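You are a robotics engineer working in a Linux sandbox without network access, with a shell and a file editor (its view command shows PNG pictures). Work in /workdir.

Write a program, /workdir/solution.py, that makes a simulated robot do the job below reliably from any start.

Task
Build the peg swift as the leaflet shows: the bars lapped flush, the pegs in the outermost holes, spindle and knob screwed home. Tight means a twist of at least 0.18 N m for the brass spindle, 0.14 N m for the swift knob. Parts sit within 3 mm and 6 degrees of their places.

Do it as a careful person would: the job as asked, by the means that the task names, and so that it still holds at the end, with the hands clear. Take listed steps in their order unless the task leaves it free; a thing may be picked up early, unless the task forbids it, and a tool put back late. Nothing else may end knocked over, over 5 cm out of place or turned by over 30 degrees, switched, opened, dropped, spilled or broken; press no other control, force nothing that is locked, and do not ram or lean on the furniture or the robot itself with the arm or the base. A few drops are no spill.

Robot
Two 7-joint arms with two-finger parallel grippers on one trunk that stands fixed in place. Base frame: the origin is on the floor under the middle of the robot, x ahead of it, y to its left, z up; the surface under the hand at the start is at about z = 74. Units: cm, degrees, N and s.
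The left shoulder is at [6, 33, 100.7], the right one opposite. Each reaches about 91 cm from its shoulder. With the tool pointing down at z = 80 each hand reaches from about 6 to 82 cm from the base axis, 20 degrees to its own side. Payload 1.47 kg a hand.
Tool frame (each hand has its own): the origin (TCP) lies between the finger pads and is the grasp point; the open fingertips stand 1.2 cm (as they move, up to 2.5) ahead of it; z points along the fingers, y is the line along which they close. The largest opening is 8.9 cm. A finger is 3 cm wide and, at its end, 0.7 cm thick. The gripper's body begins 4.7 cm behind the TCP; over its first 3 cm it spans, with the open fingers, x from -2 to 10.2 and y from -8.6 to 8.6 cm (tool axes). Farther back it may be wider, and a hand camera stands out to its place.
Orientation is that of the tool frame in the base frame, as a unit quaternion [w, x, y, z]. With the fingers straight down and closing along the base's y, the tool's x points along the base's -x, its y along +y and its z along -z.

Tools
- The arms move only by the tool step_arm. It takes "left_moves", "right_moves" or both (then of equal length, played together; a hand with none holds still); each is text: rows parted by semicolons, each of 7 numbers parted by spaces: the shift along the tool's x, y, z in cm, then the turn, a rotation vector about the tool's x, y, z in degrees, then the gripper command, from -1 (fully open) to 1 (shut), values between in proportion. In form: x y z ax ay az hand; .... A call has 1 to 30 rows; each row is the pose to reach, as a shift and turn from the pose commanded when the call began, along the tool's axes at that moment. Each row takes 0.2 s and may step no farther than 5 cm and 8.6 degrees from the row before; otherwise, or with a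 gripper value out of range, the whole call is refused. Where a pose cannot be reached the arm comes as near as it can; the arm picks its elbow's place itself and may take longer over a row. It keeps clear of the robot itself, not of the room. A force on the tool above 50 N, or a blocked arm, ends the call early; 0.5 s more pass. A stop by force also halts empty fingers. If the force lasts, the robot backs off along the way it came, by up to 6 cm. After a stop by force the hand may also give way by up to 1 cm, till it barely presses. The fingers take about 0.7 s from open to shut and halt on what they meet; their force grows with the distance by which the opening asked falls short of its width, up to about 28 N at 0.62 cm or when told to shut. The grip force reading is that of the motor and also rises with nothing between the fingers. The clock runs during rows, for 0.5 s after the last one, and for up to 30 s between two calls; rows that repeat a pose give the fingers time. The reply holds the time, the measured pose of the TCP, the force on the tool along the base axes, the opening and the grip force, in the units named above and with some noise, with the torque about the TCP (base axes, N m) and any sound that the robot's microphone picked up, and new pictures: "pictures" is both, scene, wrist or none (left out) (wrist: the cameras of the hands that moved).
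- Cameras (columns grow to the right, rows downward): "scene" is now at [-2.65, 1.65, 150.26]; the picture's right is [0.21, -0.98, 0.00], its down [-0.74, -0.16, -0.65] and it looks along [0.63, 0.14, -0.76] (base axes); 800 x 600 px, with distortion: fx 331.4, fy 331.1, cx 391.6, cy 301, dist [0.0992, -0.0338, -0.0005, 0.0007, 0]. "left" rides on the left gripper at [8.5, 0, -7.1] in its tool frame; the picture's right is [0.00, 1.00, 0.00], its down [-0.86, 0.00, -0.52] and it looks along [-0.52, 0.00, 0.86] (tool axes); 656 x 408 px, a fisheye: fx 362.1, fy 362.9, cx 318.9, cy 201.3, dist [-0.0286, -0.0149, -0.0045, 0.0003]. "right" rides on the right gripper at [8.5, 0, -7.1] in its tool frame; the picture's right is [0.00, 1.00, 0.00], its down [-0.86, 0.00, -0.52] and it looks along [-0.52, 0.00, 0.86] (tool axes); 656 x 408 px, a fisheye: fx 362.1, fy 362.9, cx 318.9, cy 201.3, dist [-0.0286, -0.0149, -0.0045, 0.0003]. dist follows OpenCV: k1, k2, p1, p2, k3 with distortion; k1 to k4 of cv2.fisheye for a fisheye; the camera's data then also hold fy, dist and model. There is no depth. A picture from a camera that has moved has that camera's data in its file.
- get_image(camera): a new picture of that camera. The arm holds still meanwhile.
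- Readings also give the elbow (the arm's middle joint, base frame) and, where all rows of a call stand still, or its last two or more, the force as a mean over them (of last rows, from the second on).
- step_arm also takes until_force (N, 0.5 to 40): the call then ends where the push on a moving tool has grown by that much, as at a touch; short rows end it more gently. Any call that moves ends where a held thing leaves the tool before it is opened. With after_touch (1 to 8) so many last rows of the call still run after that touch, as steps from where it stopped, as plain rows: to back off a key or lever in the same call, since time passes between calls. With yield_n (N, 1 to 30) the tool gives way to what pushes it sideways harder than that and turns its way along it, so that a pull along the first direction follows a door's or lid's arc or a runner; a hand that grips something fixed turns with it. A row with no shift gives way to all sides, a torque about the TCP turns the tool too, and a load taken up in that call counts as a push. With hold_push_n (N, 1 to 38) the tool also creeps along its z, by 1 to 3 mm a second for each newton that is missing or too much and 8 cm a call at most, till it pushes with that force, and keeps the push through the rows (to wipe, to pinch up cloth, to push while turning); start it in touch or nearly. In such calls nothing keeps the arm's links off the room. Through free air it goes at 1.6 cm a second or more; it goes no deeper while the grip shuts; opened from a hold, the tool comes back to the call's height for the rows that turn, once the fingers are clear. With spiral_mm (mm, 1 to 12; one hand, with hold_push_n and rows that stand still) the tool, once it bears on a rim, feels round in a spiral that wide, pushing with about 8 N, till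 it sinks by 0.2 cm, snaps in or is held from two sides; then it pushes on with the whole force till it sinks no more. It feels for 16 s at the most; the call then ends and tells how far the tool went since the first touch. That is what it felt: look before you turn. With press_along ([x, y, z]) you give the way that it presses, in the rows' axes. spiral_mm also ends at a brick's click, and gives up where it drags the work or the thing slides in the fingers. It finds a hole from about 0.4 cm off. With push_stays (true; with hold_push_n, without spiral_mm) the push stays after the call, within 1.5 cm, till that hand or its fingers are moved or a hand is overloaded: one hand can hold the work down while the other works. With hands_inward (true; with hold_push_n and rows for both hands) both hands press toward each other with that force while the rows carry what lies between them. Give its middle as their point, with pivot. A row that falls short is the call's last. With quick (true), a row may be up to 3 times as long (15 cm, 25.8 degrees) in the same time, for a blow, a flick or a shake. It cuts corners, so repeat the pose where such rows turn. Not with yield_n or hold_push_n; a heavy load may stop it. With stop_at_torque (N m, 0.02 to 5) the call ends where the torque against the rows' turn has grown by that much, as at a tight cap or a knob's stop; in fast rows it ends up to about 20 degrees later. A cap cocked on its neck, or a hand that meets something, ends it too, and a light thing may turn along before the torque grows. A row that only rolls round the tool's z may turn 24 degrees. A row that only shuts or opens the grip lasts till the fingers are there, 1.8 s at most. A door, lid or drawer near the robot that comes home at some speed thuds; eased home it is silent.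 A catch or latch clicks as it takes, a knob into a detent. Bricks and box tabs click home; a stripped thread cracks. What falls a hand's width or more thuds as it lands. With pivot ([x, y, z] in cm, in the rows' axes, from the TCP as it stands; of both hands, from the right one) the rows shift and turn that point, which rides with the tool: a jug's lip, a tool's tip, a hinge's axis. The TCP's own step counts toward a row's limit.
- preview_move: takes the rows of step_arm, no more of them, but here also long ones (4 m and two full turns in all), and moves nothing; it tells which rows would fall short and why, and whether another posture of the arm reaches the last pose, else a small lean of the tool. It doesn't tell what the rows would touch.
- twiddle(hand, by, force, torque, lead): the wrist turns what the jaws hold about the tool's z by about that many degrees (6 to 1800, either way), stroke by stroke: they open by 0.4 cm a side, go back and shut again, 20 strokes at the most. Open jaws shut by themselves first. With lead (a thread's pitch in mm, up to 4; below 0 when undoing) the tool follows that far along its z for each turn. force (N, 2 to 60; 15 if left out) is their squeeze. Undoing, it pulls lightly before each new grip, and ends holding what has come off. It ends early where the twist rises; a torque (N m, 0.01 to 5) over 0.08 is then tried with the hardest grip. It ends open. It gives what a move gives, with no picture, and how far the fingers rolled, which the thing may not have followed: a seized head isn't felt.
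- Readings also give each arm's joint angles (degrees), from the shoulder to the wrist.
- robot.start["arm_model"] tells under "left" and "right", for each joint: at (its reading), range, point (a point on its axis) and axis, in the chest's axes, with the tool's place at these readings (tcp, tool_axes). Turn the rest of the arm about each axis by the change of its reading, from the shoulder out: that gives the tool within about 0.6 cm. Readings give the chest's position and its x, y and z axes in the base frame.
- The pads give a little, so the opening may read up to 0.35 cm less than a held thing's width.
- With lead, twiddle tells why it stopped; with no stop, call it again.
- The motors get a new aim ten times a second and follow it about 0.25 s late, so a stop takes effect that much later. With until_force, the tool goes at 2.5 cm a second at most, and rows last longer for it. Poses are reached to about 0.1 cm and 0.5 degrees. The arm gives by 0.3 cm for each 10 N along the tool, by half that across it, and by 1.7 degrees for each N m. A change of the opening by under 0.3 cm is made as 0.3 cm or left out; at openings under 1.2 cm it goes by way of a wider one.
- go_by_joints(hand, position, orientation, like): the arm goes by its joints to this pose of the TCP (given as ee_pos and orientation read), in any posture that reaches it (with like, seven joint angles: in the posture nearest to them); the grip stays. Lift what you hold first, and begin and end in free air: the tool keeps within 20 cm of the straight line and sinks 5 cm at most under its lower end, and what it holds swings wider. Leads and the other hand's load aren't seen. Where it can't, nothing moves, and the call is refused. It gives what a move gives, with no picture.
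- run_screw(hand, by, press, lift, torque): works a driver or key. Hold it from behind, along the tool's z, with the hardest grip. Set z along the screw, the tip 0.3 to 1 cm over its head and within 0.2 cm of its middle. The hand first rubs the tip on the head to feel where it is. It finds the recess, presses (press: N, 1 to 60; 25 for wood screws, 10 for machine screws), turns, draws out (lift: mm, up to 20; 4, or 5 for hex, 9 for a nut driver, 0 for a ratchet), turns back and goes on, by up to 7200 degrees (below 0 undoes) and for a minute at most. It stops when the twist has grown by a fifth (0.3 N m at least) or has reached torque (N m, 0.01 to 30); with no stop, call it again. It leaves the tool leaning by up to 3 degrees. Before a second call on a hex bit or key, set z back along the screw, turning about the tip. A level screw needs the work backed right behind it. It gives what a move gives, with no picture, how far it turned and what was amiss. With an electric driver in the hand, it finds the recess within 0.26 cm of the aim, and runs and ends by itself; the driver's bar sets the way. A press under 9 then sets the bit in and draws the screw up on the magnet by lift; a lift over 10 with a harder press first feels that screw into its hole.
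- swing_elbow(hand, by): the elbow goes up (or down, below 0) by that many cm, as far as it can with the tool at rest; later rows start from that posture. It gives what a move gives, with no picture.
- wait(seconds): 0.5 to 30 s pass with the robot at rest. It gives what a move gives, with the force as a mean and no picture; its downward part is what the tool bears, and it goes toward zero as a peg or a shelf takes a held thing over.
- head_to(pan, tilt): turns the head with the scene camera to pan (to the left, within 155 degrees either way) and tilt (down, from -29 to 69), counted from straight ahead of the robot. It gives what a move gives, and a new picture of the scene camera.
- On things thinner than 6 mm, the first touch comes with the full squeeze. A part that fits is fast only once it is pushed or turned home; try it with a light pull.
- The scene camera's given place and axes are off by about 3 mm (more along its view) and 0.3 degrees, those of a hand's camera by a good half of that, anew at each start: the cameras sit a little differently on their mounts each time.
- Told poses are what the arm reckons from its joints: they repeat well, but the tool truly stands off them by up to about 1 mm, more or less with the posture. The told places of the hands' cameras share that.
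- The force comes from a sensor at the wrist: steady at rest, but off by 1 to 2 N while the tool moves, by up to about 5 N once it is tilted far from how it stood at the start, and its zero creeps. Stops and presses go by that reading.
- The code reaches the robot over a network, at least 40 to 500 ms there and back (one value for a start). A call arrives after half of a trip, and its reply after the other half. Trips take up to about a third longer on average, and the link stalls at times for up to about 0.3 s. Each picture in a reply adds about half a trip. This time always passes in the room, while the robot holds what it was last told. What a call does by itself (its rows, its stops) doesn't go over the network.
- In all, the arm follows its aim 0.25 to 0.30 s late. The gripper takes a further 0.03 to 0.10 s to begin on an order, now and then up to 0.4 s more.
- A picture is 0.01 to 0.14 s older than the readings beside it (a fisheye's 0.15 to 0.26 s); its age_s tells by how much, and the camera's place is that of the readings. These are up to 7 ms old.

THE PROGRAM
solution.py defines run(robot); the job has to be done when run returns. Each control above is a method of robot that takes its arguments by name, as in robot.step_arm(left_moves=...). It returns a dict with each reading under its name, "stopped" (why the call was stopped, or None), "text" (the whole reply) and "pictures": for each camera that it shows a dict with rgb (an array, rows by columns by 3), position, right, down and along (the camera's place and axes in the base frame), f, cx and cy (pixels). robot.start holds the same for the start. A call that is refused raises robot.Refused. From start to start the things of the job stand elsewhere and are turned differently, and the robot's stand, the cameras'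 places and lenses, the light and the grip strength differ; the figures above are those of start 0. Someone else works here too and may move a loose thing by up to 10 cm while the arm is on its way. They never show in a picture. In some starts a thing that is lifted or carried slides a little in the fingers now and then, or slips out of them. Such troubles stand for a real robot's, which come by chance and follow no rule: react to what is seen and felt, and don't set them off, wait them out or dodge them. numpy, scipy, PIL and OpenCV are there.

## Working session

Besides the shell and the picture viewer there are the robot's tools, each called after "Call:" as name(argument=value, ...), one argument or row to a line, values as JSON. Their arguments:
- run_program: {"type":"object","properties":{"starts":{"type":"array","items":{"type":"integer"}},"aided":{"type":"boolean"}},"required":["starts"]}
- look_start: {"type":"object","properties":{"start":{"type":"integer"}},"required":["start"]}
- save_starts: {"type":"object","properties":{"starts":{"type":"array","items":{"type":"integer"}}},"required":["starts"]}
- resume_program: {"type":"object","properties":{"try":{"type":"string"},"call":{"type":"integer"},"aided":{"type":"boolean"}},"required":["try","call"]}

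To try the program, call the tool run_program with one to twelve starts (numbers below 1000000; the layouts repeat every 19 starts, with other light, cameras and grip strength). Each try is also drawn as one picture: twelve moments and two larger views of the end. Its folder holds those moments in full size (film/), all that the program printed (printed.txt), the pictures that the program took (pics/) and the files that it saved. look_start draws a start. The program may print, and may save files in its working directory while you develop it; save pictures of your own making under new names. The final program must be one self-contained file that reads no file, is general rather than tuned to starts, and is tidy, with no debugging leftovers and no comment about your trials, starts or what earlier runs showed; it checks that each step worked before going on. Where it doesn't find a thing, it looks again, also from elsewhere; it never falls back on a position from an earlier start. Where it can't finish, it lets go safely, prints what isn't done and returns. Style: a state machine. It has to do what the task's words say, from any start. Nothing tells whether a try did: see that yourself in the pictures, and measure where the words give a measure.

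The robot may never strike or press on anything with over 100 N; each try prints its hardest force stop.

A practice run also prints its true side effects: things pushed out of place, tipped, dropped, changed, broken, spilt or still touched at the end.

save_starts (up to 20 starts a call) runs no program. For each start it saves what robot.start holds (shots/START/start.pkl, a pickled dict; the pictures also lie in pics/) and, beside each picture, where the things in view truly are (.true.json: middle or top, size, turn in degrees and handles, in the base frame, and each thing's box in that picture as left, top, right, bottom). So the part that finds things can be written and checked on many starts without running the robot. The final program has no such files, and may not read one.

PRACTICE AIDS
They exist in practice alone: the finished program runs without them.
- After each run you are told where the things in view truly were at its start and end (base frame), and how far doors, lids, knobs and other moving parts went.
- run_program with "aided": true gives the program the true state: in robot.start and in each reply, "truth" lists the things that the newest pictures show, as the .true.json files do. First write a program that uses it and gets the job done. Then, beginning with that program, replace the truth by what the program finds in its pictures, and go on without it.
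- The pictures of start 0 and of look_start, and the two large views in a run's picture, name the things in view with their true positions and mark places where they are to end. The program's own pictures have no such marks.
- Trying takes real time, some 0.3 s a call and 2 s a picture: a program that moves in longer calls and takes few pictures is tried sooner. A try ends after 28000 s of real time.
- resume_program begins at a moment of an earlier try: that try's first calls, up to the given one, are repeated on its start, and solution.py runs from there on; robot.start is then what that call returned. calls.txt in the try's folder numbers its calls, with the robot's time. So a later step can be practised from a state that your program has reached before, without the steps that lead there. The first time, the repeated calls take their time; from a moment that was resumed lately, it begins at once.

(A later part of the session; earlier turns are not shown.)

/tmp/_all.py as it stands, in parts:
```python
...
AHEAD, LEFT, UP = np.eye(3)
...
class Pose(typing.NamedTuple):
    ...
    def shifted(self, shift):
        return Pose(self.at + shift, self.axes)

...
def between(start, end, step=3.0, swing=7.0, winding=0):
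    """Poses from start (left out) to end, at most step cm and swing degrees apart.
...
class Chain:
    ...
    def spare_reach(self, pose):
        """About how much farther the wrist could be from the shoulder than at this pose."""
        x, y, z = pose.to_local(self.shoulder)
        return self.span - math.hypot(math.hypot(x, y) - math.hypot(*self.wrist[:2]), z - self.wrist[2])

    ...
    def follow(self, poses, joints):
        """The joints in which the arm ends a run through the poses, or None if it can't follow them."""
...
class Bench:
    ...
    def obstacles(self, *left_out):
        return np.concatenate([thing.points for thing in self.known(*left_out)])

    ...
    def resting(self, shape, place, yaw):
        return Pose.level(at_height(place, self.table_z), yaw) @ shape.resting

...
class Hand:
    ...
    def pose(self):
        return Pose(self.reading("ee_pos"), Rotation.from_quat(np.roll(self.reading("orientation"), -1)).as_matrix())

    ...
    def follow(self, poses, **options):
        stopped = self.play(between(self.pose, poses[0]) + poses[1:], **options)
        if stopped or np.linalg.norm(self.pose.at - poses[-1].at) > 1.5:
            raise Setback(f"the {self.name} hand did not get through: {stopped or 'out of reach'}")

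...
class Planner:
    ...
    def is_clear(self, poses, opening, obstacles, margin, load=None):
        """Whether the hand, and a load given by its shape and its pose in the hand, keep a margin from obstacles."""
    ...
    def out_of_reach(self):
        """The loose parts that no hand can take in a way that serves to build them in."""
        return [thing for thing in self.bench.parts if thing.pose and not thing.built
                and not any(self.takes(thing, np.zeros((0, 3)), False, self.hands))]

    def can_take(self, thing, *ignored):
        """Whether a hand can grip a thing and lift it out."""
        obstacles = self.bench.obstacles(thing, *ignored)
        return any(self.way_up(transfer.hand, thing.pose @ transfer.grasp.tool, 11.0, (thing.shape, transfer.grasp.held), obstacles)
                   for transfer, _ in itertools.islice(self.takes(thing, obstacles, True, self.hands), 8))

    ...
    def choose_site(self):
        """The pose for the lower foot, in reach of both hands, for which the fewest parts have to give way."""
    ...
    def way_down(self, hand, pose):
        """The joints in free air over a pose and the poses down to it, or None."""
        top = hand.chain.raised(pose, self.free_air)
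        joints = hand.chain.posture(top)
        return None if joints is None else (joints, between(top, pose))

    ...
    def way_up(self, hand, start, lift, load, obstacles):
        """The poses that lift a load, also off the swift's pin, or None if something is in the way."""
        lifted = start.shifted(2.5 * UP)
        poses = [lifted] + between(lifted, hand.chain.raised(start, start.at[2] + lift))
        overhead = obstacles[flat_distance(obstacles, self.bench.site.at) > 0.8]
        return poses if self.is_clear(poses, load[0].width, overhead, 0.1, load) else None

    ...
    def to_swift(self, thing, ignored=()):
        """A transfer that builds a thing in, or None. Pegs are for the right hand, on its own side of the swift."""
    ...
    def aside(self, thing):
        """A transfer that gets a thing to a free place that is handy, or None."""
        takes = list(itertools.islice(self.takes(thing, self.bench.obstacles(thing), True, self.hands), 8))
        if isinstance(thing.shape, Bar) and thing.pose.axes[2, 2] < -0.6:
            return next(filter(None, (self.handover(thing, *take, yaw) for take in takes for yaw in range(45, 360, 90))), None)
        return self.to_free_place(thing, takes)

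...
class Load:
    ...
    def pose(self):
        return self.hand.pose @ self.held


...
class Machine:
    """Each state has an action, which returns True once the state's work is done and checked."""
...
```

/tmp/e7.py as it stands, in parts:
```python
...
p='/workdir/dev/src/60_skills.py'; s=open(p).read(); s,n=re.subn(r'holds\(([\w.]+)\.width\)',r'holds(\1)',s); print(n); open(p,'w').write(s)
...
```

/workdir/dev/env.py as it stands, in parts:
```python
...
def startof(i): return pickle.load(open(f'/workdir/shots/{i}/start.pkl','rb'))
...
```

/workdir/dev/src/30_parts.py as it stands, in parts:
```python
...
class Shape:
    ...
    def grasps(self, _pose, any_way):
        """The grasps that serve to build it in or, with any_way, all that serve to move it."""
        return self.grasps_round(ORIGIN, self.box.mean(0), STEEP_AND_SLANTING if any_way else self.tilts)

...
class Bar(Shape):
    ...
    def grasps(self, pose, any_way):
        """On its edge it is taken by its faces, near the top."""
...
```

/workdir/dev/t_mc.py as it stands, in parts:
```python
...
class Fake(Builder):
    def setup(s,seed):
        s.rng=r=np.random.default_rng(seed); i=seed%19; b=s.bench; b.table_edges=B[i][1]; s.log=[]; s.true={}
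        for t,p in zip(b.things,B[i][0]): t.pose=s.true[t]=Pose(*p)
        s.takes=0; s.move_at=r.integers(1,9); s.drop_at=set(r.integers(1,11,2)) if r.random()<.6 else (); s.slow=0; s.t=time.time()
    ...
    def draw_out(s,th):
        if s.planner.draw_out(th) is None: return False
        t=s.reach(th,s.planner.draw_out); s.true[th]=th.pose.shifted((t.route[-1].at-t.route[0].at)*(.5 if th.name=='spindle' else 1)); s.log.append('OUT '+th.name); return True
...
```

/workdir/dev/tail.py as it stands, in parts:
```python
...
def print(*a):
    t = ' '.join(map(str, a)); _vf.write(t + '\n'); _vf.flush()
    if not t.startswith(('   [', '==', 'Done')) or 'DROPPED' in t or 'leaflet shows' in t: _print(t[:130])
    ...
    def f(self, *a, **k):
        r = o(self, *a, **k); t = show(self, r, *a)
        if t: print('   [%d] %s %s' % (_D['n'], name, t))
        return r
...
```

```bash
cd /workdir; cat dev/src/30_parts.py dev/src/40_hand.py
```

```text
# ---------------------------------------------------------------- the shapes of the things

STEEP_AND_SLANTING = (0, -15, 16, 26, -30, -45)


def slab(low, high):
    return lattice(spaced(low[0], high[0], 0.9), spaced(low[1], high[1], 0.9), (low[2], high[2]))


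def lathe(profile):
    rings = [(r0 + share * (r1 - r0), z0 + share * (z1 - z0)) for (r0, z0), (r1, z1) in itertools.pairwise(profile)
             for share in np.linspace(0, 1, 2 + int(z1 - z0))]
    return np.concatenate([round_edge(z * UP, radius, ANY_CHANGE, 10)[:, 0] for radius, z in rings])


def pinch(point, axes, width):
    """The tool pose with these axes at which the pads meet a point while the fingertips just clear the floor."""
    pad = lattice(np.linspace(-1.5, 1.5, 7), (0,), fingertip(width) - np.linspace(0, 3, 13)) @ axes.T
    z = 0.3 - pad[:, 2].min() + abs(axes[2, 1]) * (width / 2 + 1.2)
    touching = np.exp(-((pad[:, 2] + z - point[2]) / 0.6) ** 2)
    return Pose(at_height(point - touching @ pad / touching.sum(), z), axes)


def awkwardness(tilt):
    """A tilt above zero brings the hand camera near the table."""
    return max(tilt / 5, -tilt / 15)


class Grasp(typing.NamedTuple):
    """The tool's pose in a thing's frame before the fingers shut, and the thing's in the tool's frame after."""

    tool: Pose
    held: Pose
    cost: float

    @classmethod
    def of(cls, pose, tool, cost, settled=None):
        return cls(pose.inverse() @ tool, tool.inverse() @ (settled or pose), cost)


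class Shape:
    """A shape's z axis points up as it stands in the finished swift.

    skin is a cloud of points on its surface; tint its colour against the table top's (differences of logarithms:
    light, red - green, green - blue); width the opening at which it is held, and waist by how much that
    may be less; resting its pose on the table; view where the hand holds it, from over its seat, to see both
    (ahead, aside, up); turns how far the survey may mistake its yaw; sure_share how much of an outline has to show
    for the later ways to lie to be ruled out.
    """

    skin: np.ndarray
    tint: tuple
    width: float
    waist = 0.0
    resting = ORIGIN
    view = (5.0, 0.0, 1.5)
    tilts = (0, -15, -30)
    turns = (0,)
    sure_share = 1.0

    def box(self):
        return np.array([self.skin.min(0), self.skin.max(0)])

    @property
    def rests(self):
        """The poses in which it may be set down, the best first."""
        return (self.resting,)

    def is_round(self, rest):
        """Whether its yaw makes no difference when it rests so."""
        return abs(rest.axes[2, 2]) > 0.9 and not isinstance(self, Bar)

    def is_upset(self, pose):
        return abs(pose.axes[2, 2] - self.resting.axes[2, 2]) > 0.5

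    def lying(self, _pose):
        """The pose on the bare table that is most like a pose."""
        return self.resting

    def lies(self, _yaw):
        """The ways in which it may lie after a fall, the most telling outline first, each as some poses to try."""
        return [[ORIGIN]]

    def grasps(self, _pose, any_way):
        """The grasps that serve to build it in or, with any_way, all that serve to move it."""
        return self.grasps_round(ORIGIN, self.box.mean(0), STEEP_AND_SLANTING if any_way else self.tilts)

    def releases(self, pose, _held):
        """The poses in which it may be let go, so as to come to rest in a pose."""
        return [pose.turned(yaw) for yaw in range(0, 360, 30)] if self.is_round(pose) else [pose]

    def grasps_round(self, standing, point, tilts):
        """Grasps of a round thing from all sides."""
        return [Grasp.of(standing, pinch(point, tool_axes(0, tilt), self.width).turned(yaw, ORIGIN.at), awkwardness(tilt), standing.turned(yaw))
                for yaw in range(0, 360, 20) for tilt in tilts]

    def grasps_across(self, lying, middle, offsets, tilts, rolls):
        """Grasps across a lying thing; one taken with a roll turns about its length till it lies flat on the pads."""
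        grasps, middle = [], lying.to_parent(middle)
        for yaw, offset, tilt, roll in itertools.product((0, 180), offsets, tilts, rolls):
            rolled = turn(heading(yaw), roll)
            tool = pinch(middle + offset * heading(yaw), rolled @ tool_axes(yaw, tilt), self.width)
            grasps.append(Grasp.of(lying, tool, awkwardness(tilt) + abs(roll) / 5 + abs(offset) / 8, lying.rotated(rolled, middle)))
        return grasps


class Bar(Shape):
    view = (0.0, 5.0, 2.5)
    turns = (-3, -1.5, 0, 1.5, 3)

    def __init__(self, length, width, bottom, top, bore, peg_holes, tint, notch_up):
        self.length, self.width, self.top, self.bore, self.peg_holes, self.tint = length, width, top, bore, peg_holes, tint
        self.skin = slab((-length / 2, -width / 2, bottom), (length / 2, width / 2, top))
        self.waist = width - (top - bottom)
        low, high = sorted(((bottom + top) / 2, bottom if notch_up else top))
        self.lap = np.array([(0.3 - width / 2, -width / 2, low), (width / 2 - 0.3, width / 2, high)])
        self.on_edges = [Pose(width / 2 * UP, turn(AHEAD, roll)) for roll in (90, -90)]
        self.on_back = Pose(top * UP, turn(AHEAD, 180))

    def holes(self, eye):
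        face = int(eye[2] > 0)
        rims = [round_edge((end * x, 0, self.box[face, 2]), 0.455, WARMER, 20, hole=True) for x in self.peg_holes for end in (1, -1)]
        rims = np.concatenate([round_edge(self.lap[face, 2] * UP, self.bore, WARMER, 36, hole=True), *rims])
        return rims[np.abs(unit(eye - rims[:, 0])[:, 2]) > 0.35]

    def outline(self, eye):
        ends, lap = (block_outline(eye, box, WOODIER) for box in (self.box, self.lap))
        return np.concatenate([ends[np.abs(ends[:, 0, 0]) > self.width / 2 + 0.6], lap[lap[:, 1, 0] > 0.5], self.holes(eye)])

    def sides(self, eye):
        """The outline without the middle, where bars lap."""
        samples = self.outline(eye)
        return samples[np.abs(samples[:, 0, 0]) > self.width / 2]

    def lies(self, yaw):
        turns = [Pose.level(ORIGIN.at, yaw + turned) for turned in range(-12, 13, 3)]
        slopes = [pose @ Pose(ORIGIN.at, turn(LEFT, pitch)) for pose in turns for pitch in (-15, -7, 0, 7, 15)]
        return [slopes, [pose @ self.on_back for pose in slopes], *([pose @ lie for pose in turns] for lie in self.on_edges)]

    def lying(self, pose):
        return max((ORIGIN, self.on_back, *self.on_edges), key=lambda lying: lying.axes[2] @ pose.axes[2])

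    def grasps(self, pose, any_way):
        """On its edge it is taken by its faces, near the top."""
        middle, lying = self.box.mean(0), self.lying(pose)
        if not any_way:
            return [] if self.is_upset(pose) else self.grasps_across(lying, middle, (4.4, 6.0), self.tilts, (0,))
        floor = (self.width - 1.7) * abs(lying.axes[2, 1])
        return self.grasps_across(lying.shifted(-floor * UP), middle + floor / 2 * lying.axes[2], (4.4, -4.4, 8, -8), self.tilts,
                                  (0, 8, -8, 15, -15))

    def releases(self, pose, held):
        """Held by its faces it is leant over so far that it settles flat."""
        side = -round(held.axes[2, 1])
        return [pose @ ORIGIN.rotated(turn(AHEAD, 50 * side), -side * self.width / 2 * LEFT)]


class Rod(Shape):
    """A round shape that lies on its side. grips are the heights on its axis at which it may be held, the best first."""

    grips: tuple
    slants: tuple

    def lies(self, _yaw):
        return [[self.resting.turned(yaw, np.zeros(3)) for yaw in range(0, 360, 9)], [ORIGIN]]

    def grasps(self, _pose, any_way):
        """To be stood up it is taken with the fingers slanting toward its lower end."""
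        if any_way:
            return [grasp for grip in self.grips
                    for grasp in self.grasps_across(self.resting, grip * UP, (0,), STEEP_AND_SLANTING, (0, 15, -15, 25, -25))]
        point = self.resting.to_parent(self.grips[0] * UP)
        return [Grasp.of(self.resting, pinch(point, tool_axes(180 * (tilt > 0), tilt), self.width).shifted(-0.1 * UP), 5 * rank)
                for rank, tilt in enumerate(self.slants)]


class Spindle(Rod):
    """Its origin is the middle of the brass barrel; the stud points down, the pin up."""

    skin = lathe([(0.4, -2.95), (0.4, -1.5), (1.5, -1.49), (1.5, 1.49), (0.5, 1.5), (0.5, 5.2)])
    tint, width = (-0.25, 0.29, 0.86), 3.0
    resting = Pose(1.48 * UP, turn(LEFT, 90))
    grips, slants = (0.4,), (26, 31)
    view = (3.0, 3.5, 2.5)
    turns = range(-180, 180, 6)

    def outline(self, eye):
        pin = np.concatenate([flanks(eye, (0.498, 1.8), (0.498, 4.2), ANY_CHANGE), flanks(eye, (0.39, 4.7), (0.39, 5.1), ANY_CHANGE)])
        unhidden = (pin[:, 0, 2] - 1.5) * math.hypot(eye[0], eye[1]) > 1.6 * (pin[:, 0, 2] - eye[2])
        parts = [pin[unhidden], flanks(eye, (1.45, -1.2), (1.45, 1.2), YELLOWER)]
        for end in (1.49, -1.49):
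            if eye[2] / end > 1.5:
                parts += [arc_toward(eye, round_edge(end * UP, 1.4, YELLOWER, 60), -0.85, -0.15),
                          arc_toward(eye, round_edge(end * UP, 1.4, ANY_CHANGE, 60), low=0.3)]
            else:
                parts.append(arc_toward(eye, round_edge(end * UP, 1.43, ANY_CHANGE, 60), low=0.3))
        if eye[2] > 5.5:
            parts += [arc_toward(eye, round_edge(1.49 * UP, 0.498, ANY_CHANGE, 24), low=0.3),
                      arc_toward(eye, round_edge(5.12 * UP, 0.315, ANY_CHANGE, 24), high=-0.6)]
        return np.concatenate(parts)


class Washer(Shape):
    skin = lathe([(1.85, 0.0), (1.85, 1.0)])
    tint, width = (0.7, 0.11, 0.12), 3.7
    tilts = (0, -15)

    def outline(self, _eye):
        return np.concatenate([round_edge(UP, 1.84, ANY_CHANGE, 60), round_edge(UP, 0.535, BRIGHTER, 24, hole=True)])


class Knob(Shape):
    profile = [(1.54, 0.0), (1.58, 1.32), (1.29, 1.87), (0.7, 2.1)]
    skin = lathe(profile)
    tint, width = (-0.9, 0.1, 0.07), 3.1
    tilts = (0,)
    sure_share = 0.7
    on_side, on_head = Pose(np.array([-1.0, 0.0, 1.56]), turn(LEFT, 90)), Pose(2.1 * UP, turn(AHEAD, 180))
    rests = (ORIGIN, on_side, on_head)

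    def outline(self, eye):
        if unit(eye)[2] > -0.5:
            return silhouette(eye, self.profile, DARKER)
        return np.concatenate([round_edge(ORIGIN.at, 1.52, ANY_CHANGE, 46), round_edge(ORIGIN.at, 0.38, BRIGHTER, 36, hole=True)])

    def lies(self, _yaw):
        return [[self.on_head], [ORIGIN], [self.on_side.turned(yaw, np.zeros(3)) for yaw in range(0, 360, 15)]]

    def grasps(self, pose, any_way):
        """On its head or side it is taken with slanting fingers, to be turned over by a quarter."""
        if pose.axes[2, 2] > 0.5:
            return super().grasps(pose, any_way)
        if pose.axes[2, 2] < -0.5:
            slanting = [grasp._replace(cost=-2) for grasp in self.grasps_round(self.on_head, 1.3 * UP - 0.5 * AHEAD, (26,))]
            others = self.grasps_round(self.on_head, 1.3 * UP, STEEP_AND_SLANTING)
        else:
            slanting = [Grasp.of(self.on_side, pinch(self.on_side.to_parent(2.0 * UP), tool_axes(180, 26), self.width), -2)]
            others = self.grasps_across(self.on_side, 0.8 * UP, (0,), STEEP_AND_SLANTING, (0,))
        return slanting + others if any_way else slanting


class Peg(Rod):
    """Its origin is the shoulder above the tenon."""

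    pieces = [[(0.42, -1.45), (0.42, -0.01)], [(0.83, 0.0), (0.68, 1.5)], [(0.68, 1.51), (0.68, 6.9)],
              [(0.68, 6.91), (1.03, 8.42), (0.6, 8.92)]]
    skin = lathe([(0.42, -1.45), (0.42, -0.01), (0.83, 0.0), (0.68, 7.2), (1.03, 8.42), (0.6, 8.92)])
    tint, width, waist = (-0.35, 0.48, 0.28), 2.06, 0.7
    resting = Pose(np.array([-3.7, 0.0, 0.83]), turn(LEFT, 88.6))
    grips, slants = (8.42, 4.5, 1.0), (26, -60, -45)
    view = (0.0, 4.0, 2.0)

    def outline(self, eye):
        parts = [unhidden(eye, np.concatenate([silhouette(eye, piece, REDDER) for piece in self.pieces]), sum(self.pieces, []))]
        return np.concatenate(parts + [round_edge(8.92 * UP, 0.6, ANY_CHANGE, 30)] * bool(eye[2] > 12))

    def grasps(self, pose, any_way):
        if pose.axes[2, 2] < 0.8:
            return super().grasps(pose, any_way)
        return [Grasp.of(ORIGIN, Pose(self.grips[0] * UP, tool_axes(yaw, tilt)), awkwardness(tilt))
                for yaw in range(0, 360, 20) for tilt in self.tilts]


class Rack(Shape):
    skin = slab((-8.5, -6.0, 0.0), (8.5, 6.0, 2.3))
    tint = (-0.65, 0.42, 0.36)
    seats = lattice((-0.5, 5.5), (-3.5, 3.5), (2.3,))


class Leaflet(Shape):
    """Its origin is the middle of the lower edge; it leans back along x."""

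    skin = np.array([(0.6 * z, y, z) for z in spaced(0, 26.2, 1.5) for y in spaced(-21, 21, 1.5)])
    tint = (0.54, 0.13, 0.13)


FOOT_TINT, ARM_TINT = (-0.16, 0.40, 0.54), (0.32, 0.30, 0.50)
PEG_RADIUS, ROTOR_RADIUS = 19.0, 21.2
LOWER_FOOT = Bar(28.0, 4.0, 0.2, 2.15, 0.395, (), FOOT_TINT, notch_up=True)
UPPER_FOOT = Bar(28.0, 4.0, 0.2, 2.15, 0.43, (), FOOT_TINT, notch_up=False)
LOWER_ARM = Bar(42.0, 3.6, 0.03, 1.78, 0.535, (11.0, 15.0, PEG_RADIUS), ARM_TINT, notch_up=True)
UPPER_ARM = Bar(42.0, 3.6, 0.03, 1.78, 0.535, (11.0, 15.0, PEG_RADIUS), ARM_TINT, notch_up=False)


@dataclasses.dataclass(eq=False)
class Thing:
    """A thing on the table.

    The heights are those of its origin over the table: entry where it is still clear of the swift, rest where it
    comes to a stop when lowered in, seat where it ends. A thing is astray if it may lie in any way, as after a fall.
    """

    name: str
    shape: Shape
    entry: float = 0.0
    rest: float = 0.0
    seat: float = 0.0
    pose: Pose = None
    last_pose: Pose = None
    built: bool = False
    astray: bool = False

    @property
    def points(self):
        return self.pose.to_parent(self.shape.skin)


# ---------------------------------------------------------------- moving a hand

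class Setback(Exception):
    """A step did not go as planned; the state machine looks again and retries."""


class Rig:
    """The robot with its latest readings."""

    def __init__(self, robot):
        self.robot = robot
        self.readings = dict(robot.start)

    def call(self, control, **arguments):
        try:
            reply = getattr(self.robot, control)(**arguments)
        except self.robot.Refused as refusal:
            raise Setback(f"the robot refused {control}: {refusal}") from refusal
        self.readings.update(reply)
        return reply


class Hand:
    """One arm with its gripper and its camera."""

    PARKED = np.array([-47.0, -35.0, 0.0, 143.0, 0.0, 72.0, -98.0])
    WIDEST = 8.9

    def __init__(self, rig, name):
        self.rig, self.name = rig, name
        start = rig.robot.start
        self.chain = Chain(start["arm_model"][name], Pose(np.array(start["chest position"]), np.array(start["chest axes"]).T))
        self.mount = None
        self.asked_opening = self.WIDEST

    def reading(self, what):
        return np.array(self.rig.readings[f"{self.name}_{what}"], float)

    @property
    def pose(self):
        return Pose(self.reading("ee_pos"), Rotation.from_quat(np.roll(self.reading("orientation"), -1)).as_matrix())

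    @property
    def joints(self):
        return self.reading("joint angles")

    @property
    def opening(self):
        return float(self.reading("grip_width"))

    def steady(self, what):
        """The upward part of a force or a torque, as a mean over some readings at rest."""
        return np.mean([self.rig.call("wait", seconds=0.5)[f"{self.name}_{what}"][2] for _ in range(3)])

    def rows(self, poses, start):
        grip = 1 - 2 * self.asked_opening / self.WIDEST
        rows = [(*start.to_local(pose.at), *rotvec(start.axes.T @ pose.axes), grip) for pose in poses]
        return {f"{self.name}_moves": ";".join(" ".join(f"{value:.4f}" for value in row) for row in rows)}

    def play(self, poses, **options):
        """Runs through poses, one a row. Returns why the robot stopped early, or None."""
        for first in range(0, len(poses), 30):
            start = poses[first - 1] if first else self.pose
            stopped = self.rig.call("step_arm", **self.rows(poses[first:first + 30], start), **options)["stopped"]
            if stopped:
                return stopped
        return None

    def follow(self, poses, **options):
        stopped = self.play(between(self.pose, poses[0]) + poses[1:], **options)
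        if stopped or np.linalg.norm(self.pose.at - poses[-1].at) > 1.5:
            raise Setback(f"the {self.name} hand did not get through: {stopped or 'out of reach'}")

    def move(self, pose, step=3.0, **options):
        self.follow(between(self.pose, pose, step), **options)

    def servo(self, pose, point=np.zeros(3), tolerance=0.05):
        """Moves to a pose and corrects till a point of the tool frame stands where it should."""
        self.follow(between(self.pose, pose, 2.0, 5.0) + [pose])
        for _ in range(4):
            miss = pose.to_parent(point) - self.pose.to_parent(point)
            if np.linalg.norm(miss) < tolerance:
                break
            self.play([self.pose.shifted(0.7 * miss)] * 2)

    def feel(self, shift, step=0.1, force=3.0):
        """Moves by a shift till the tool meets something. A stop counts only if a second try gets no farther."""
        goal, zero = self.pose.shifted(shift), self.reading("contact_force")
        for attempt in range(5):
            before = self.pose.at
            stopped = self.play(between(self.pose, goal, step), until_force=force)
            if not stopped or (attempt and np.linalg.norm(self.pose.at - before) < 0.15):
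                break
        return bool(stopped) or (zero - self.reading("contact_force")) @ unit(shift) > force

    def rub(self, shifts, push):
        """Runs through shifts from where the tool stands, under a light downward push."""
        start = self.pose
        self.play([start.shifted(shift) for shift in shifts], hold_push_n=push, press_along=(-UP @ start.axes).tolist())

    def wiggle(self, radius):
        """Rubs round in a spiral, so that a load which rests on a rim slips in."""
        radii = radius * np.r_[np.linspace(0.3, 1, 14), np.ones(11), 0.6, 0.3, 0, 0]
        self.rub([size * heading(30 * row) for row, size in enumerate(radii)], 3)

    def open_to(self, opening):
        self.asked_opening = opening
        self.play([self.pose])

    def release(self, opening):
        self.open_to(opening)
        self.move(self.pose @ Pose(-4 * UP), step=1.0)

    def holds(self, shape):
        return self.asked_opening == 0 and -0.45 - shape.waist < self.opening - shape.width < 0.45

    def roll(self, degrees, step, still=0, **options):
        """Turns about the tool's axis; above zero drives a screw in."""
        start, count = self.pose, math.ceil(abs(degrees) / step)
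        poses = [start @ Pose.level(np.zeros(3), degrees * (row + 1) / count) for row in range(count)]
        return self.play(poses + poses[-1:] * still, **options)

    def room_to_roll(self, sense):
        return self.chain.limits[6, 1] - 20 - sense * self.chain.roll_sign * self.joints[6]

    def swing_to(self, joints):
        """Goes through free air by the joints or, where the robot refuses that, by rows along their sweep."""
        sweep, goal = np.abs(joints - self.joints), self.chain.forward(joints)[0]
        if sweep.max() < 4:
            return
        try:
            stopped = self.rig.call("go_by_joints", hand=self.name, position=goal.at.tolist(), like=joints.tolist(),
                                    orientation=np.roll(Rotation.from_matrix(goal.axes).as_quat(), 1).tolist())["stopped"]
        except Setback:
            poses = [self.chain.forward(step)[0] for step in np.linspace(self.joints, joints, 2 + int(sweep.sum() / 3))]
            stopped = self.play([Pose(np.maximum(pose.at, at_height(pose.at, min(goal.at[2], poses[0].at[2]))), pose.axes)
                                 for pose in poses])
        if stopped:
            raise Setback(f"the {self.name} hand did not get through: {stopped}")

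    def rise(self, z):
        if self.pose.at[2] < z - 1:
            self.play(between(self.pose, self.pose.shifted(2.5 * UP)))
            self.move(self.chain.raised(self.pose, z))

    def look(self):
        """A picture from the hand at rest, with its own fingers masked out."""
        reply = self.rig.call("step_arm", **self.rows([self.pose], self.pose), pictures="wrist")
        picture = Picture(reply["pictures"][self.name])
        if self.mount is not None:
            picture.remount(self.mount)
        return picture.without([self.pose.to_parent(corners(box)) for box in finger_boxes(self.opening)])
```

```bash
cd /workdir; cat dev/src/35_survey.py; cat /tmp/mc2.txt | grep -i fail; wc -l /tmp/mc2.txt /tmp/mc3.txt; cat dev/t_mc.py
```

```text
# ---------------------------------------------------------------- surveying the table

class TopView:
    """A picture laid flat on a level plane, as tints against the colour of the table top."""

    CELL = 0.25
    CORNER = np.array([28.0, -90.0])
    GRID = np.moveaxis(np.indices((360, 760)), 0, -1) * CELL + CORNER
    MIDDLE = (np.abs(GRID - (65, 5)) < (18, 55)).all(-1)

    def __init__(self, picture, z):
        self.picture, self.z = picture, z
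        pixels = picture.project(np.dstack([self.GRID, np.full(self.GRID.shape[:2], z)]))
        self.open = picture.shows(pixels).astype(np.float32)
        tints = self.tints_at(pixels)
        self.table_tint = np.median(tints[(self.open > 0) & self.MIDDLE], 0)
        tints -= self.table_tint
        self.bare = self.open * (np.abs(tints) < (0.55, 0.08, 0.1)).all(-1)
        shading = cv2.blur(tints * self.bare[..., None], (81, 81)) / (cv2.blur(self.bare, (81, 81))[..., None] + 1e-3)
        self.tints = tints - shading

    def tints_at(self, pixels):
        red, green, blue = np.moveaxis(np.log(self.picture.sample(pixels) + 8), -1, 0)
        return np.stack([(red + green + blue) / 3, red - green, green - blue], -1)

    @staticmethod
    def likeness(tints, tint, spread):
        return np.exp(-0.5 * (((tints - tint) / spread) ** 4).sum(-1)).astype(np.float32)

    def like(self, tint, spread=(0.35, 0.12, 0.17)):
        """How much each cell looks like a tint, from 0 to 1; a closed cell might."""
        return np.where(self.open > 0, self.likeness(self.tints, tint, spread), np.float32(0.2))

    def on_level(self, place, z):
        """Where the line of sight through a place of this view meets another level."""
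        eye = self.picture.camera.at
        return eye + (at_height(place, self.z) - eye) * (z - eye[2]) / (self.z - eye[2])

    def cover(self, points):
        """Closes the cells that a convex solid hides or takes up."""
        eye = self.picture.camera.at
        points = points[points[:, 2] < eye[2] - 3]
        flat = eye + (points - eye) * (self.z - eye[2]) / (points[:, 2:] - eye[2])
        hull = cv2.convexHull(((flat[:, :2] - self.CORNER) / self.CELL).round().astype(np.int32)[:, ::-1].copy())
        cv2.fillConvexPoly(self.open, hull, 0)
        cv2.polylines(self.open, [hull], True, 0, 3)

    def table_top(self):
        """The places of all bare table top that hangs together with the middle of the view."""
        solid = cv2.morphologyEx(self.bare.astype(np.uint8), cv2.MORPH_OPEN, np.ones((9, 9), np.uint8))
        patches = cv2.connectedComponents(solid)[1]
        return self.GRID[np.isin(patches, patches[self.MIDDLE & (solid > 0)])]

    def match(self, likeness, inside, size, yaws, allowed):
        """The score, place and yaw at which a footprint best covers alike cells with unlike cells round it.

        inside(x, y) is the depth within the footprint, below zero outside; allowed marks where it may lie.
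        """
        rows, columns = (np.flatnonzero(allowed.any(axis)) for axis in (1, 0))
        half = round(size / self.CELL)
        window = tuple(slice(max(cells[0] - half, 0), cells[-1] + half + 1) for cells in (rows, columns))
        offsets = (np.moveaxis(np.indices((2 * half + 1,) * 2), 0, -1) - half) * self.CELL
        best = (-1.0, None, None)
        for yaw in yaws:
            depth = inside(*np.moveaxis(offsets @ turn(UP, yaw)[:2, :2], -1, 0))
            core, ring = np.clip(depth / self.CELL + 0.5, 0, 1), (depth < -0.5) & (depth > -1.7)
            kernel = (core / core.sum() - 0.6 * ring / ring.sum()).astype(np.float32)
            scores = cv2.filter2D(likeness[window], -1, kernel, borderType=cv2.BORDER_CONSTANT) * allowed[window]
            cell = np.unravel_index(scores.argmax(), scores.shape)
            if scores[cell] > best[0]:
                best = (float(scores[cell]), self.GRID[window][cell], float(yaw))
        return best

    def near(self, point, distance):
        return np.linalg.norm(self.GRID - point[:2], axis=-1) < distance

    def notch_score(self, bar, pose):
        """How plainly the steps of an upward notch show across a bar's top."""
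        xs = np.arange(-9, 9.01, 0.2)
        points = pose.to_parent(lattice(xs, np.linspace(-0.4, 0.4, 7) * bar.width, (bar.top,)))
        light = self.tints_at(self.picture.project(points))[:, 0].reshape(len(xs), -1)
        steps = np.abs(light[4:] - light[:-4])[:, (0, 1, -2, -1)].mean(1)
        return steps[np.abs(xs[2:-2]) < 3.2].mean() - np.median(steps)

    def pin_score(self, pose):
        """How plainly the end of the steel pin shows if the spindle lies at this pose."""
        pin = pose.to_parent(lattice((0,), (-1, 0, 1), np.arange(3.9, 5.3, 0.25)))
        left, middle, right = self.tints_at(self.picture.project(pin)).sum(1).reshape(3, -1)
        return (middle - np.maximum(left, right)).clip(0, 0.4).mean()

    def peg_score(self, seat):
        """How much the picture looks like a peg standing on a seat, from 0 to 1."""
        shafts = seat + lattice((-0.5, 0, 0.5), np.linspace(-0.7, 0.7, 5), np.linspace(4, 8.5, 10)).reshape(-1, 10, 3)
        tints = self.tints_at(self.picture.project(shafts)) - self.table_tint
        return self.likeness(tints, Peg.tint, (0.45, 0.12, 0.12)).mean(1).max()


def oblong(length, width):
    return lambda x, y: np.minimum(length / 2 - np.abs(x), width / 2 - np.abs(y))


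def crossed(length, width):
    return lambda x, y: np.maximum(oblong(length, width)(x, y), oblong(length, width)(y, x))


def disc(radius):
    return lambda x, y: radius - np.hypot(x, y)


class Bench:
    """What is known about the table and the things on it."""

    LEAST_SCORE = 0.3

    def __init__(self, table_z):
        self.table_z = table_z
        self.table_edges = None
        self.planned_site = None
        self.rack_yaw = None
        self.lower_foot = Thing("lower foot", LOWER_FOOT, 1.0, 0.0, 0.0)
        self.upper_foot = Thing("upper foot", UPPER_FOOT, 2.5, 0.0, 0.0)
        self.spindle = Thing("spindle", Spindle(), 5.75, 4.1, 3.65)
        self.washer = Thing("washer", Washer(), 9.6, 5.17, 5.17)
        self.lower_arm = Thing("lower arm", LOWER_ARM, 9.6, 6.2, 6.2)
        self.upper_arm = Thing("upper arm", UPPER_ARM, 9.6, 6.2, 6.2)
        self.knob = Thing("knob", Knob(), 9.7, 8.78, 8.15)
        self.pegs = [Thing(f"{nth} peg", Peg(), 9.9, 7.98, 7.98) for nth in ("first", "second", "third", "fourth")]
        self.rack = Thing("peg block", Rack())
        self.leaflet = Thing("leaflet", Leaflet())
        self.feet, self.arms = [self.lower_foot, self.upper_foot], [self.lower_arm, self.upper_arm]
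        self.parts = [*self.feet, self.spindle, self.washer, *self.arms, self.knob]
        self.things = [*self.parts, *self.pegs, self.rack, self.leaflet]

    @property
    def site(self):
        """The pose of the swift's lower foot, planned or real."""
        return self.lower_foot.pose if self.lower_foot.built else self.planned_site

    @property
    def swift(self):
        return [thing for thing in self.things if thing.built]

    @property
    def top_bars(self):
        return [arm for arm in self.arms if arm.built] or [foot for foot in self.feet if foot.built]

    def known(self, *left_out):
        return [thing for thing in self.things if thing.pose is not None and thing not in left_out]

    def missing(self):
        return [thing for thing in self.things if thing.pose is None]

    def obstacles(self, *left_out):
        return np.concatenate([thing.points for thing in self.known(*left_out)])

    def depth_on_table(self, points):
        """How far points lie inside the table's edge."""
        return -(points[..., :2] @ self.table_edges[:, :2].T + self.table_edges[:, 2]).max(-1)

    def resting(self, shape, place, yaw):
        return Pose.level(at_height(place, self.table_z), yaw) @ shape.resting

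    def bears(self, thing, pose):
        """Whether a thing in a pose would touch the table or another thing."""
        points = pose.to_parent(thing.shape.skin)
        return points[:, 2].min() < self.table_z + 0.8 or spatial.KDTree(self.obstacles(thing)).query(points)[0].min() < 1.2

    def settle(self, thing):
        """Levels the pose of a stray that is nearly level; a part that rests aright on the table is no longer astray."""
        shape = thing.shape
        level = shape.lying(thing.pose).turned(thing.pose.yaw, ORIGIN.at)
        shift = (thing.points - level.to_parent(shape.skin)).mean(0)
        for floor in (shift[2], self.table_z):
            pose = level.shifted(at_height(shift, floor))
            if np.abs(pose.to_parent(shape.skin) - thing.points).max() < 0.5:
                thing.pose, thing.astray = pose, floor != self.table_z or thing in self.pegs or shape.is_upset(pose)

    def shift_all(self, shift):
        for thing in self.known():
            thing.pose = thing.pose.shifted(shift)

    def move_swift(self, shift, degrees):
        centre = self.site.at
        for thing in self.swift:
            thing.pose = thing.pose.turned(degrees, centre).shifted(at_height(shift, 0))

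    def turn_rotor(self, degrees):
        for thing in self.arms + self.pegs:
            if thing.built:
                thing.pose = thing.pose.turned(degrees, self.site.at)

    def move_top_bars(self, shift, degrees):
        """The rest of the swift goes along with its topmost bars, but the feet do not turn with the arms."""
        self.move_swift(shift, 0 if self.lower_arm.built else degrees)
        self.turn_rotor(degrees)

    @contextlib.contextmanager
    def supposing(self):
        """Within this, poses may be changed for the sake of planning."""
        poses = [thing.pose for thing in self.things]
        try:
            yield
        finally:
            for thing, pose in zip(self.things, poses):
                thing.pose = pose

    def free_holes(self):
        """The bearings of the outermost holes that have no peg yet."""
        taken = [bearing(peg.pose.at - self.site.at) for peg in self.pegs if peg.built]
        return [end for end in self.lower_arm.pose.yaw + np.arange(0, 360, 90)
                if all(abs(wrap(end - other)) > 45 for other in taken)]

    def hole(self, end):
        return at_height(self.site.at + PEG_RADIUS * heading(end), self.lower_arm.pose.at[2] + LOWER_ARM.top)

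    def survey(self, picture):
        """Finds the loose things anew in a picture of the whole table; what is known of strays is kept."""
        view = TopView(picture, self.table_z + 1.0)
        if self.table_edges is None:
            self.table_edges = spatial.ConvexHull(view.table_top()).equations
        for thing in self.known(*self.swift):
            if not thing.astray:
                thing.last_pose, thing.pose = thing.pose, None
        if self.swift:
            self.follow_swift(view)
        self.find_missing(view)

    def follow_swift(self, view):
        """Notices if the begun swift has been pushed elsewhere."""
        old = self.site
        footprint = (crossed if self.upper_foot.built else oblong)(28.4, 4.6)
        score, place, yaw = view.match(view.like(FOOT_TINT), footprint, 17, old.yaw + np.arange(-42, 43, 2),
                                       view.near(old.at, 14))
        if score > self.LEAST_SCORE and (flat_distance(old.at[:2], place) > 2 or abs(yaw - old.yaw) > 6):
            self.move_swift(place - old.at[:2], yaw - old.yaw)

    def find_missing(self, view):
        """Looks for the things whose place is not known, the large ones first."""
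        for thing in self.known():
            view.cover(thing.points)
        on_table = self.depth_on_table(view.GRID) > 1.0
        for things, finder in (([self.leaflet], self.find_leaflet), ([self.rack], self.find_rack),
                               (self.pegs, self.find_pegs), (self.arms, self.find_bars), (self.feet, self.find_bars),
                               ([self.washer], self.find_disc), ([self.spindle], self.find_spindle),
                               ([self.knob], self.find_disc)):
            missing = [thing for thing in things if thing.pose is None]
            if missing:
                finder(view, missing, on_table)
            for thing in missing:
                if thing.pose is not None:
                    view.cover(thing.points)

    def find_leaflet(self, view, things, allowed):
        paper = view.like(Leaflet.tint, (0.3, 0.08, 0.1))
        score, place, yaw = view.match(paper, lambda x, y: np.where(x < 2, np.minimum(x + 1, 21 - np.abs(y)), -9), 24,
                                       np.arange(-45, 46, 1.5), allowed)
        if score > 0.5:
            things[0].pose = self.resting(things[0].shape, place, yaw)

    def find_rack(self, view, _things, allowed):
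        wood = np.maximum(view.like(Rack.tint, (0.4, 0.14, 0.14)), 0.5 * view.like(Peg.tint, (0.3, 0.1, 0.1)))
        score, place, yaw = view.match(wood, oblong(17.6, 12.6), 13, np.arange(0, 180, 2), allowed)
        if score > self.LEAST_SCORE:
            poses = [self.resting(self.rack.shape, place, yaw + flip) for flip in (0, 180)]
            if self.rack_yaw is None:
                self.rack_yaw = max(poses, key=lambda pose: sum(map(view.peg_score, pose.to_parent(Rack.seats)))).yaw
            self.rack.pose = min(poses, key=lambda pose: abs(wrap(pose.yaw - self.rack_yaw)))

    def find_pegs(self, view, pegs, allowed):
        for peg in sorted(pegs, key=lambda peg: peg.astray):
            if peg.astray:
                score, place, yaw = view.match(view.like(Peg.tint, (0.45, 0.14, 0.14)), oblong(10.4, 2), 8, range(0, 180, 6), allowed)
                peg.pose = self.resting(peg.shape, place, yaw) if score > self.LEAST_SCORE else None
            elif self.rack.pose:
                peg.pose = Pose(self.rack.pose.to_parent(Rack.seats[self.pegs.index(peg)]))
            if peg.pose:
                view.cover(peg.points)

    def find_bars(self, view, bars, allowed):
        shape, found = bars[0].shape, []
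        footprint, size = oblong(shape.length + 0.3, shape.width + 0.6), shape.length / 2 + 3
        for _ in bars:
            wood = view.like(shape.tint)
            score, place, yaw = view.match(wood, footprint, size, np.arange(0, 180, 3), allowed)
            if score > self.LEAST_SCORE:
                _, place, yaw = view.match(wood, footprint, size, yaw + np.arange(-2, 2.1, 0.5), view.near(place, 2))
                found.append(self.resting(shape, place, yaw))
                view.cover(found[-1].to_parent(shape.skin))
        if len(found) == len(bars):
            for bar, pose in zip(bars, sorted(found, key=lambda pose: -view.notch_score(shape, pose))):
                bar.pose = pose

    def find_disc(self, view, things, allowed):
        shape = things[0].shape
        score, place, _ = view.match(view.like(shape.tint, (0.45, 0.1, 0.12)), disc(shape.width / 2), 4, (0,), allowed)
        if score > self.LEAST_SCORE:
            things[0].pose = self.resting(shape, view.on_level(place, self.table_z + shape.box[1, 2] / 2), 0)

    def find_spindle(self, view, things, allowed):
        shape = things[0].shape
        score, place, _ = view.match(view.like(shape.tint, (0.9, 0.16, 0.4)), disc(1.6), 4, (0,), allowed)
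        if score > self.LEAST_SCORE:
            place = view.on_level(place, self.table_z + shape.resting.at[2])
            last = things[0].last_pose
            if last and not things[0].astray and flat_distance(last.at, place) < 1.2:
                things[0].pose = last
            else:
                things[0].pose = max((self.resting(shape, place, yaw) for yaw in range(0, 360, 4)), key=view.pin_score)
203 FAIL KNOB 50s max 10 aside upper arm [62. 46.]; aside spindle [ 52. -22.]; MOVED knob [ 78. -34.]; DROPPED lower arm [51. 41.]; DROPPED upper arm [59. 32.]; !no way knob.; !no way knob.; !no way knob.; !no way, close knob.; !no way knob.; !no way knob.
241 FAIL KNOB 44s max 6 DROPPED upper arm [59. 45.]; aside spindle [ 52. -22.]; DROPPED knob [ 94. -44.]; MOVED lower foot [71. -7.]; !no way knob.; !no way knob.; !no way knob.; !no way knob.; !no way knob.; !no way knob.
   59 /tmp/mc2.txt
   62 /tmp/mc3.txt
  121 total
"""the machine on an idealised table with shifted and dropped parts: t_mc.py FIRST COUNT"""
exec(open('/workdir/dev/t_plan.py').read().split("if __name__")[0])
_print=print
class Fake(Builder):
    def setup(s,seed):
        s.rng=r=np.random.default_rng(seed); i=seed%19; b=s.bench; b.table_edges=B[i][1]; s.log=[]; s.true={}
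        for t,p in zip(b.things,B[i][0]): t.pose=s.true[t]=Pose(*p)
        s.takes=0; s.move_at=r.integers(1,9); s.drop_at=set(r.integers(1,11,2)) if r.random()<.6 else (); s.slow=0; s.t=time.time()
    def free(s,th,pose):
        pts=pose.to_parent(th.shape.skin); ob=s.bench.obstacles(th)
        return spatial.KDTree(ob[ob[:,2]<79]).query(pts)[0].min()>.6 and s.bench.depth_on_table(pts).min()>0 and not any(cv2.pointPolygonTest(cv2.convexHull(o.points[:,:2].astype(np.float32)),tuple(pts.mean(0)[:2]),False)>0 for o in s.bench.known(th) if o.points[:,2].min()<76)
    def survey(s):
        s.slow=max(s.slow,time.time()-s.t); s.t=time.time()
        for t in s.bench.parts:
            if not t.built:
                t.pose=s.true[t].shifted(at_height(s.rng.normal(0,.2,2),0)).turned(s.rng.normal(0,3 if t.name=='spindle' else .5)); t.astray=False
    def park(s,*h): pass
    def recover(s): s.load=None
    def reach(s,th,plan):
        if plan(th) is None: raise Setback('no way '+th.name)
        s.takes+=1
        if not th.built:
            if s.takes==s.move_at:
                for _ in range(50):
                    p=s.true[th].shifted(s.rng.uniform(3,10)*heading(s.rng.uniform(0,360))).turned(s.rng.normal(0,10))
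                    if s.free(th,p): s.true[th]=p; s.log.append('MOVED %s %s'%(th.name,p.at[:2].round())); raise Setback('moved')
            th.pose=s.true[th]
        t=plan(th)
        if t is None: raise Setback('no way, close '+th.name)
        return t
    def take(s,th,plan):
        t=s.reach(th,plan)
        if s.takes in s.drop_at:
            for _ in range(30):
                p=t.route[s.rng.integers(len(t.route))]@t.grasp.held
                p=s.bench.resting(th.shape,p.at+s.rng.normal(0,2 if isinstance(th.shape,Bar) else 6,3),p.yaw+s.rng.normal(0,15))
                if s.free(th,p): s.true[th]=p; s.log.append('DROPPED %s %s'%(th.name,p.at[:2].round())); raise Setback('dropped')
        s.cur=th; th.pose=t.goal; return t
    def check_load(s): pass
    def set_down(s,pose): s.true[s.cur]=s.cur.pose=pose; s.log.append('aside %s %s'%(s.cur.name,pose.at[:2]))
    def lower_in(s,g): s.cur.pose=g
    def start_thread(s): pass
    def let_go(s): pass
    def looks_seated(s,*a): return True
    def screw_home(s,*a): pass
    def draw_out(s,th):
        if s.planner.draw_out(th) is None: return False
        t=s.reach(th,s.planner.draw_out); s.true[th]=th.pose.shifted((t.route[-1].at-t.route[0].at)*(.5 if th.name=='spindle' else 1)); s.log.append('OUT '+th.name); return True
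    def drag_swift(s,th):
        m=s.planner.best_drag(th) if s.bench.swift else None
        for _ in range(50) if m else ():
            s.bench.move_top_bars(m[0]/50,m[1]/50)
            if spatial.KDTree(np.concatenate([x.points for x in s.bench.swift])).query(s.true[th].to_parent(th.shape.skin))[0].min()<.4: s.true[th]=s.true[th].shifted(m[0]/50)
        if m: s.log.append('DRAG %s %d'%(m[0][:2],m[1]))
        return m is not None
Builder=Fake
def trial(seed):
    global print
    m=Machine(types.SimpleNamespace(start=startof(seed%19))); f=m.builder; f.setup(seed); st=State.LOWER_FOOT; t0=time.time()
    print=lambda t: None if t.startswith(('Done','Not done')) or t.endswith(('moved.','dropped.')) else f.log.append('!'+t.split(': ')[1])
    while st not in (State.TIGHTEN_KNOB,State.GIVE_UP): last=st; st=m.advance(st)
    print=_print; ok=st is not State.GIVE_UP
    print(seed,'ok' if ok else 'FAIL '+last.name,'%.0fs max %.0f'%(time.time()-t0,f.slow),'; '.join(f.log),flush=True)
    return m,ok
def picture(m):
    b=m.bench; im=np.full((290,600,3),255,np.uint8); f=plot(im,b,(0,0,255)); cv2.circle(im,tuple(f(b.site.at).astype(int).tolist()),int(21.2*3.6),(0,160,0))
    im[::2,::2][np.abs(b.depth_on_table(np.stack(np.meshgrid(112-np.arange(0,290,2)/3.6,90-np.arange(0,600,2)/3.6,indexing='ij'),-1)))<.3]=0
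    return im
if __name__=='__main__':
    if sys.argv[1]=='show': mont([picture(trial(int(s))[0]) for s in sys.argv[2:]],3,'/tmp/a.png',sys.argv[2:])
    else:
        for seed in range(int(sys.argv[1]),int(sys.argv[1])+int(sys.argv[2])): trial(seed)
```

```bash
cd /workdir; kill 7270 7273; sleep 1; timeout 400 python dev/t_mc.py show 44 203 241; awk 'length>120 {print FILENAME": "FNR": "length}' dev/src/*.py | wc -l
```

```text
44 FAIL KNOB 39s max 4 aside spindle [ 62. -20.]; DROPPED lower arm [52. 24.]; aside lower arm [50. 38.]; aside upper arm [62. 46.]; aside upper foot [74. 38.]; MOVED knob [88. -7.]; DROPPED lower foot [52. -8.]; !no way knob.; !no way knob.; !no way knob.; !no way knob.; !no way knob.; !no way knob.
203 FAIL KNOB 32s max 5 aside upper arm [62. 46.]; aside spindle [ 52. -22.]; MOVED knob [ 78. -34.]; DROPPED lower arm [51. 41.]; DROPPED upper arm [59. 32.]; !no way knob.; !no way knob.; !no way knob.; !no way, close knob.; !no way knob.; !no way knob.
241 FAIL KNOB 47s max 6 DROPPED upper arm [59. 45.]; aside spindle [ 52. -22.]; DROPPED knob [ 94. -44.]; MOVED lower foot [71. -7.]; !no way knob.; !no way knob.; !no way knob.; !no way knob.; !no way knob.; !no way knob.
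44
```

View /tmp/a.png

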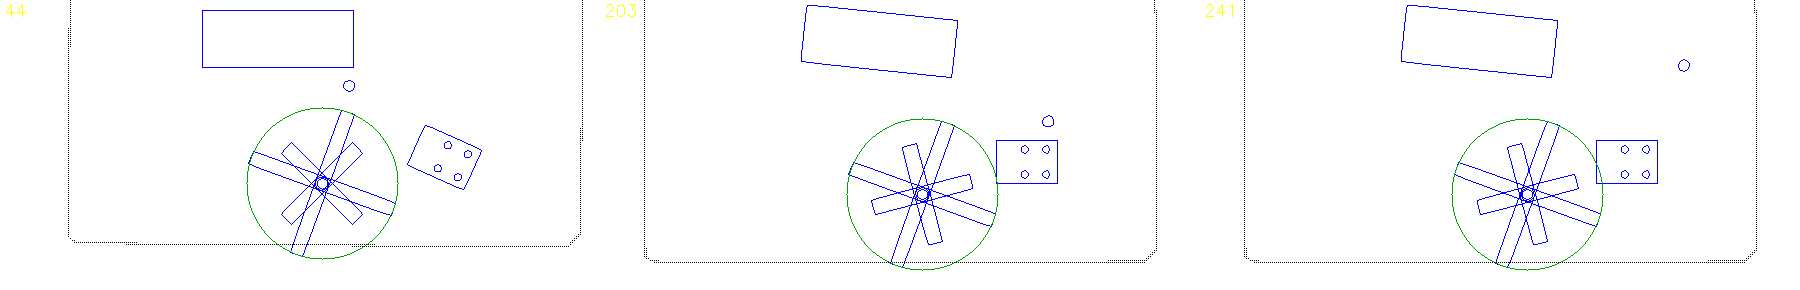

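```bash
cd /workdir; cat > /tmp/d44.py <<'E'
import sys
sys.argv=['x','0','0']
exec(open('/workdir/dev/t_mc.py').read().split("if __name__=='__main__'")[0])
for seed,xy in ((44,(88,-7)),(203,(78,-34))):
    m=Machine(types.SimpleNamespace(start=startof(seed%19))); f=m.builder; f.setup(seed); b=m.bench; p=m.planner
    b.planned_site=p.choose_site(); th=b.knob; print('orig',th.pose.at)
    th.pose=b.resting(th.shape,xy,0); ob=b.obstacles(th)
    print(seed,'out of reach',[t.name for t in p.out_of_reach()],'can',p.can_take(th))
    c=collections.Counter()
    for hand in p.hands:
      for g in th.shape.grasps(th.pose,True):
        tool=th.pose@g.tool; tilt=round(math.degrees(math.acos(-tool.axes[2,2])))*(1 if tool.axes[2,0]<0 else -1)
        sp=hand.chain.spare_reach(tool.shifted(2.5*UP))
        if sp<=1: c[hand.name,tilt,'far']+=1; continue
        hover,above=p.hover(hand,tool),tool.shifted(2.5*UP); last=between(hover,above)+between(above,tool)
        if not p.is_clear([tool],4.2,ob,.4): c[hand.name,tilt,'blocked']+=1; continue
        if not p.is_clear(last,4.2,ob,.4): c[hand.name,tilt,'blocked last']+=1; continue
        way=p.way_down(hand,hover)
        if not way: c[hand.name,tilt,'no way']+=1; continue
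        if not p.is_clear(way[1],4.2,ob,1): c[hand.name,tilt,'way blocked']+=1; continue
        if hand.chain.follow(way[1]+last,way[0]) is None: c[hand.name,tilt,'nofollow']+=1; continue
        c[hand.name,tilt,'ok up' if p.way_up(hand,tool,11,(th.shape,g.held),ob) else 'no up']+=1
    for k in sorted(c): 
        if k[0]=='right':print(k,c[k])
    print(p.aside(th) is not None, p.draw_out(th) is not None, p.to_swift(th) is not None)
E
python /tmp/d44.py
```

```text
orig [85.53 -4.   74.  ]
44 out of reach ['upper foot', 'knob'] can False
('right', -45, 'far') 16
('right', -45, 'nofollow') 2
('right', -30, 'far') 18
('right', -15, 'far') 18
('right', 0, 'far') 18
('right', 16, 'far') 18
('right', 26, 'far') 18
False False False
orig [ 81.28 -43.51  74.  ]
203 out of reach ['spindle', 'knob'] can False
('right', -45, 'blocked') 9
('right', -45, 'far') 9
('right', -30, 'blocked') 9
('right', -30, 'far') 9
('right', -15, 'blocked') 9
('right', -15, 'far') 9
('right', 0, 'far') 18
('right', 16, 'blocked') 9
('right', 16, 'far') 9
('right', 26, 'blocked') 9
('right', 26, 'far') 9
False False False
```

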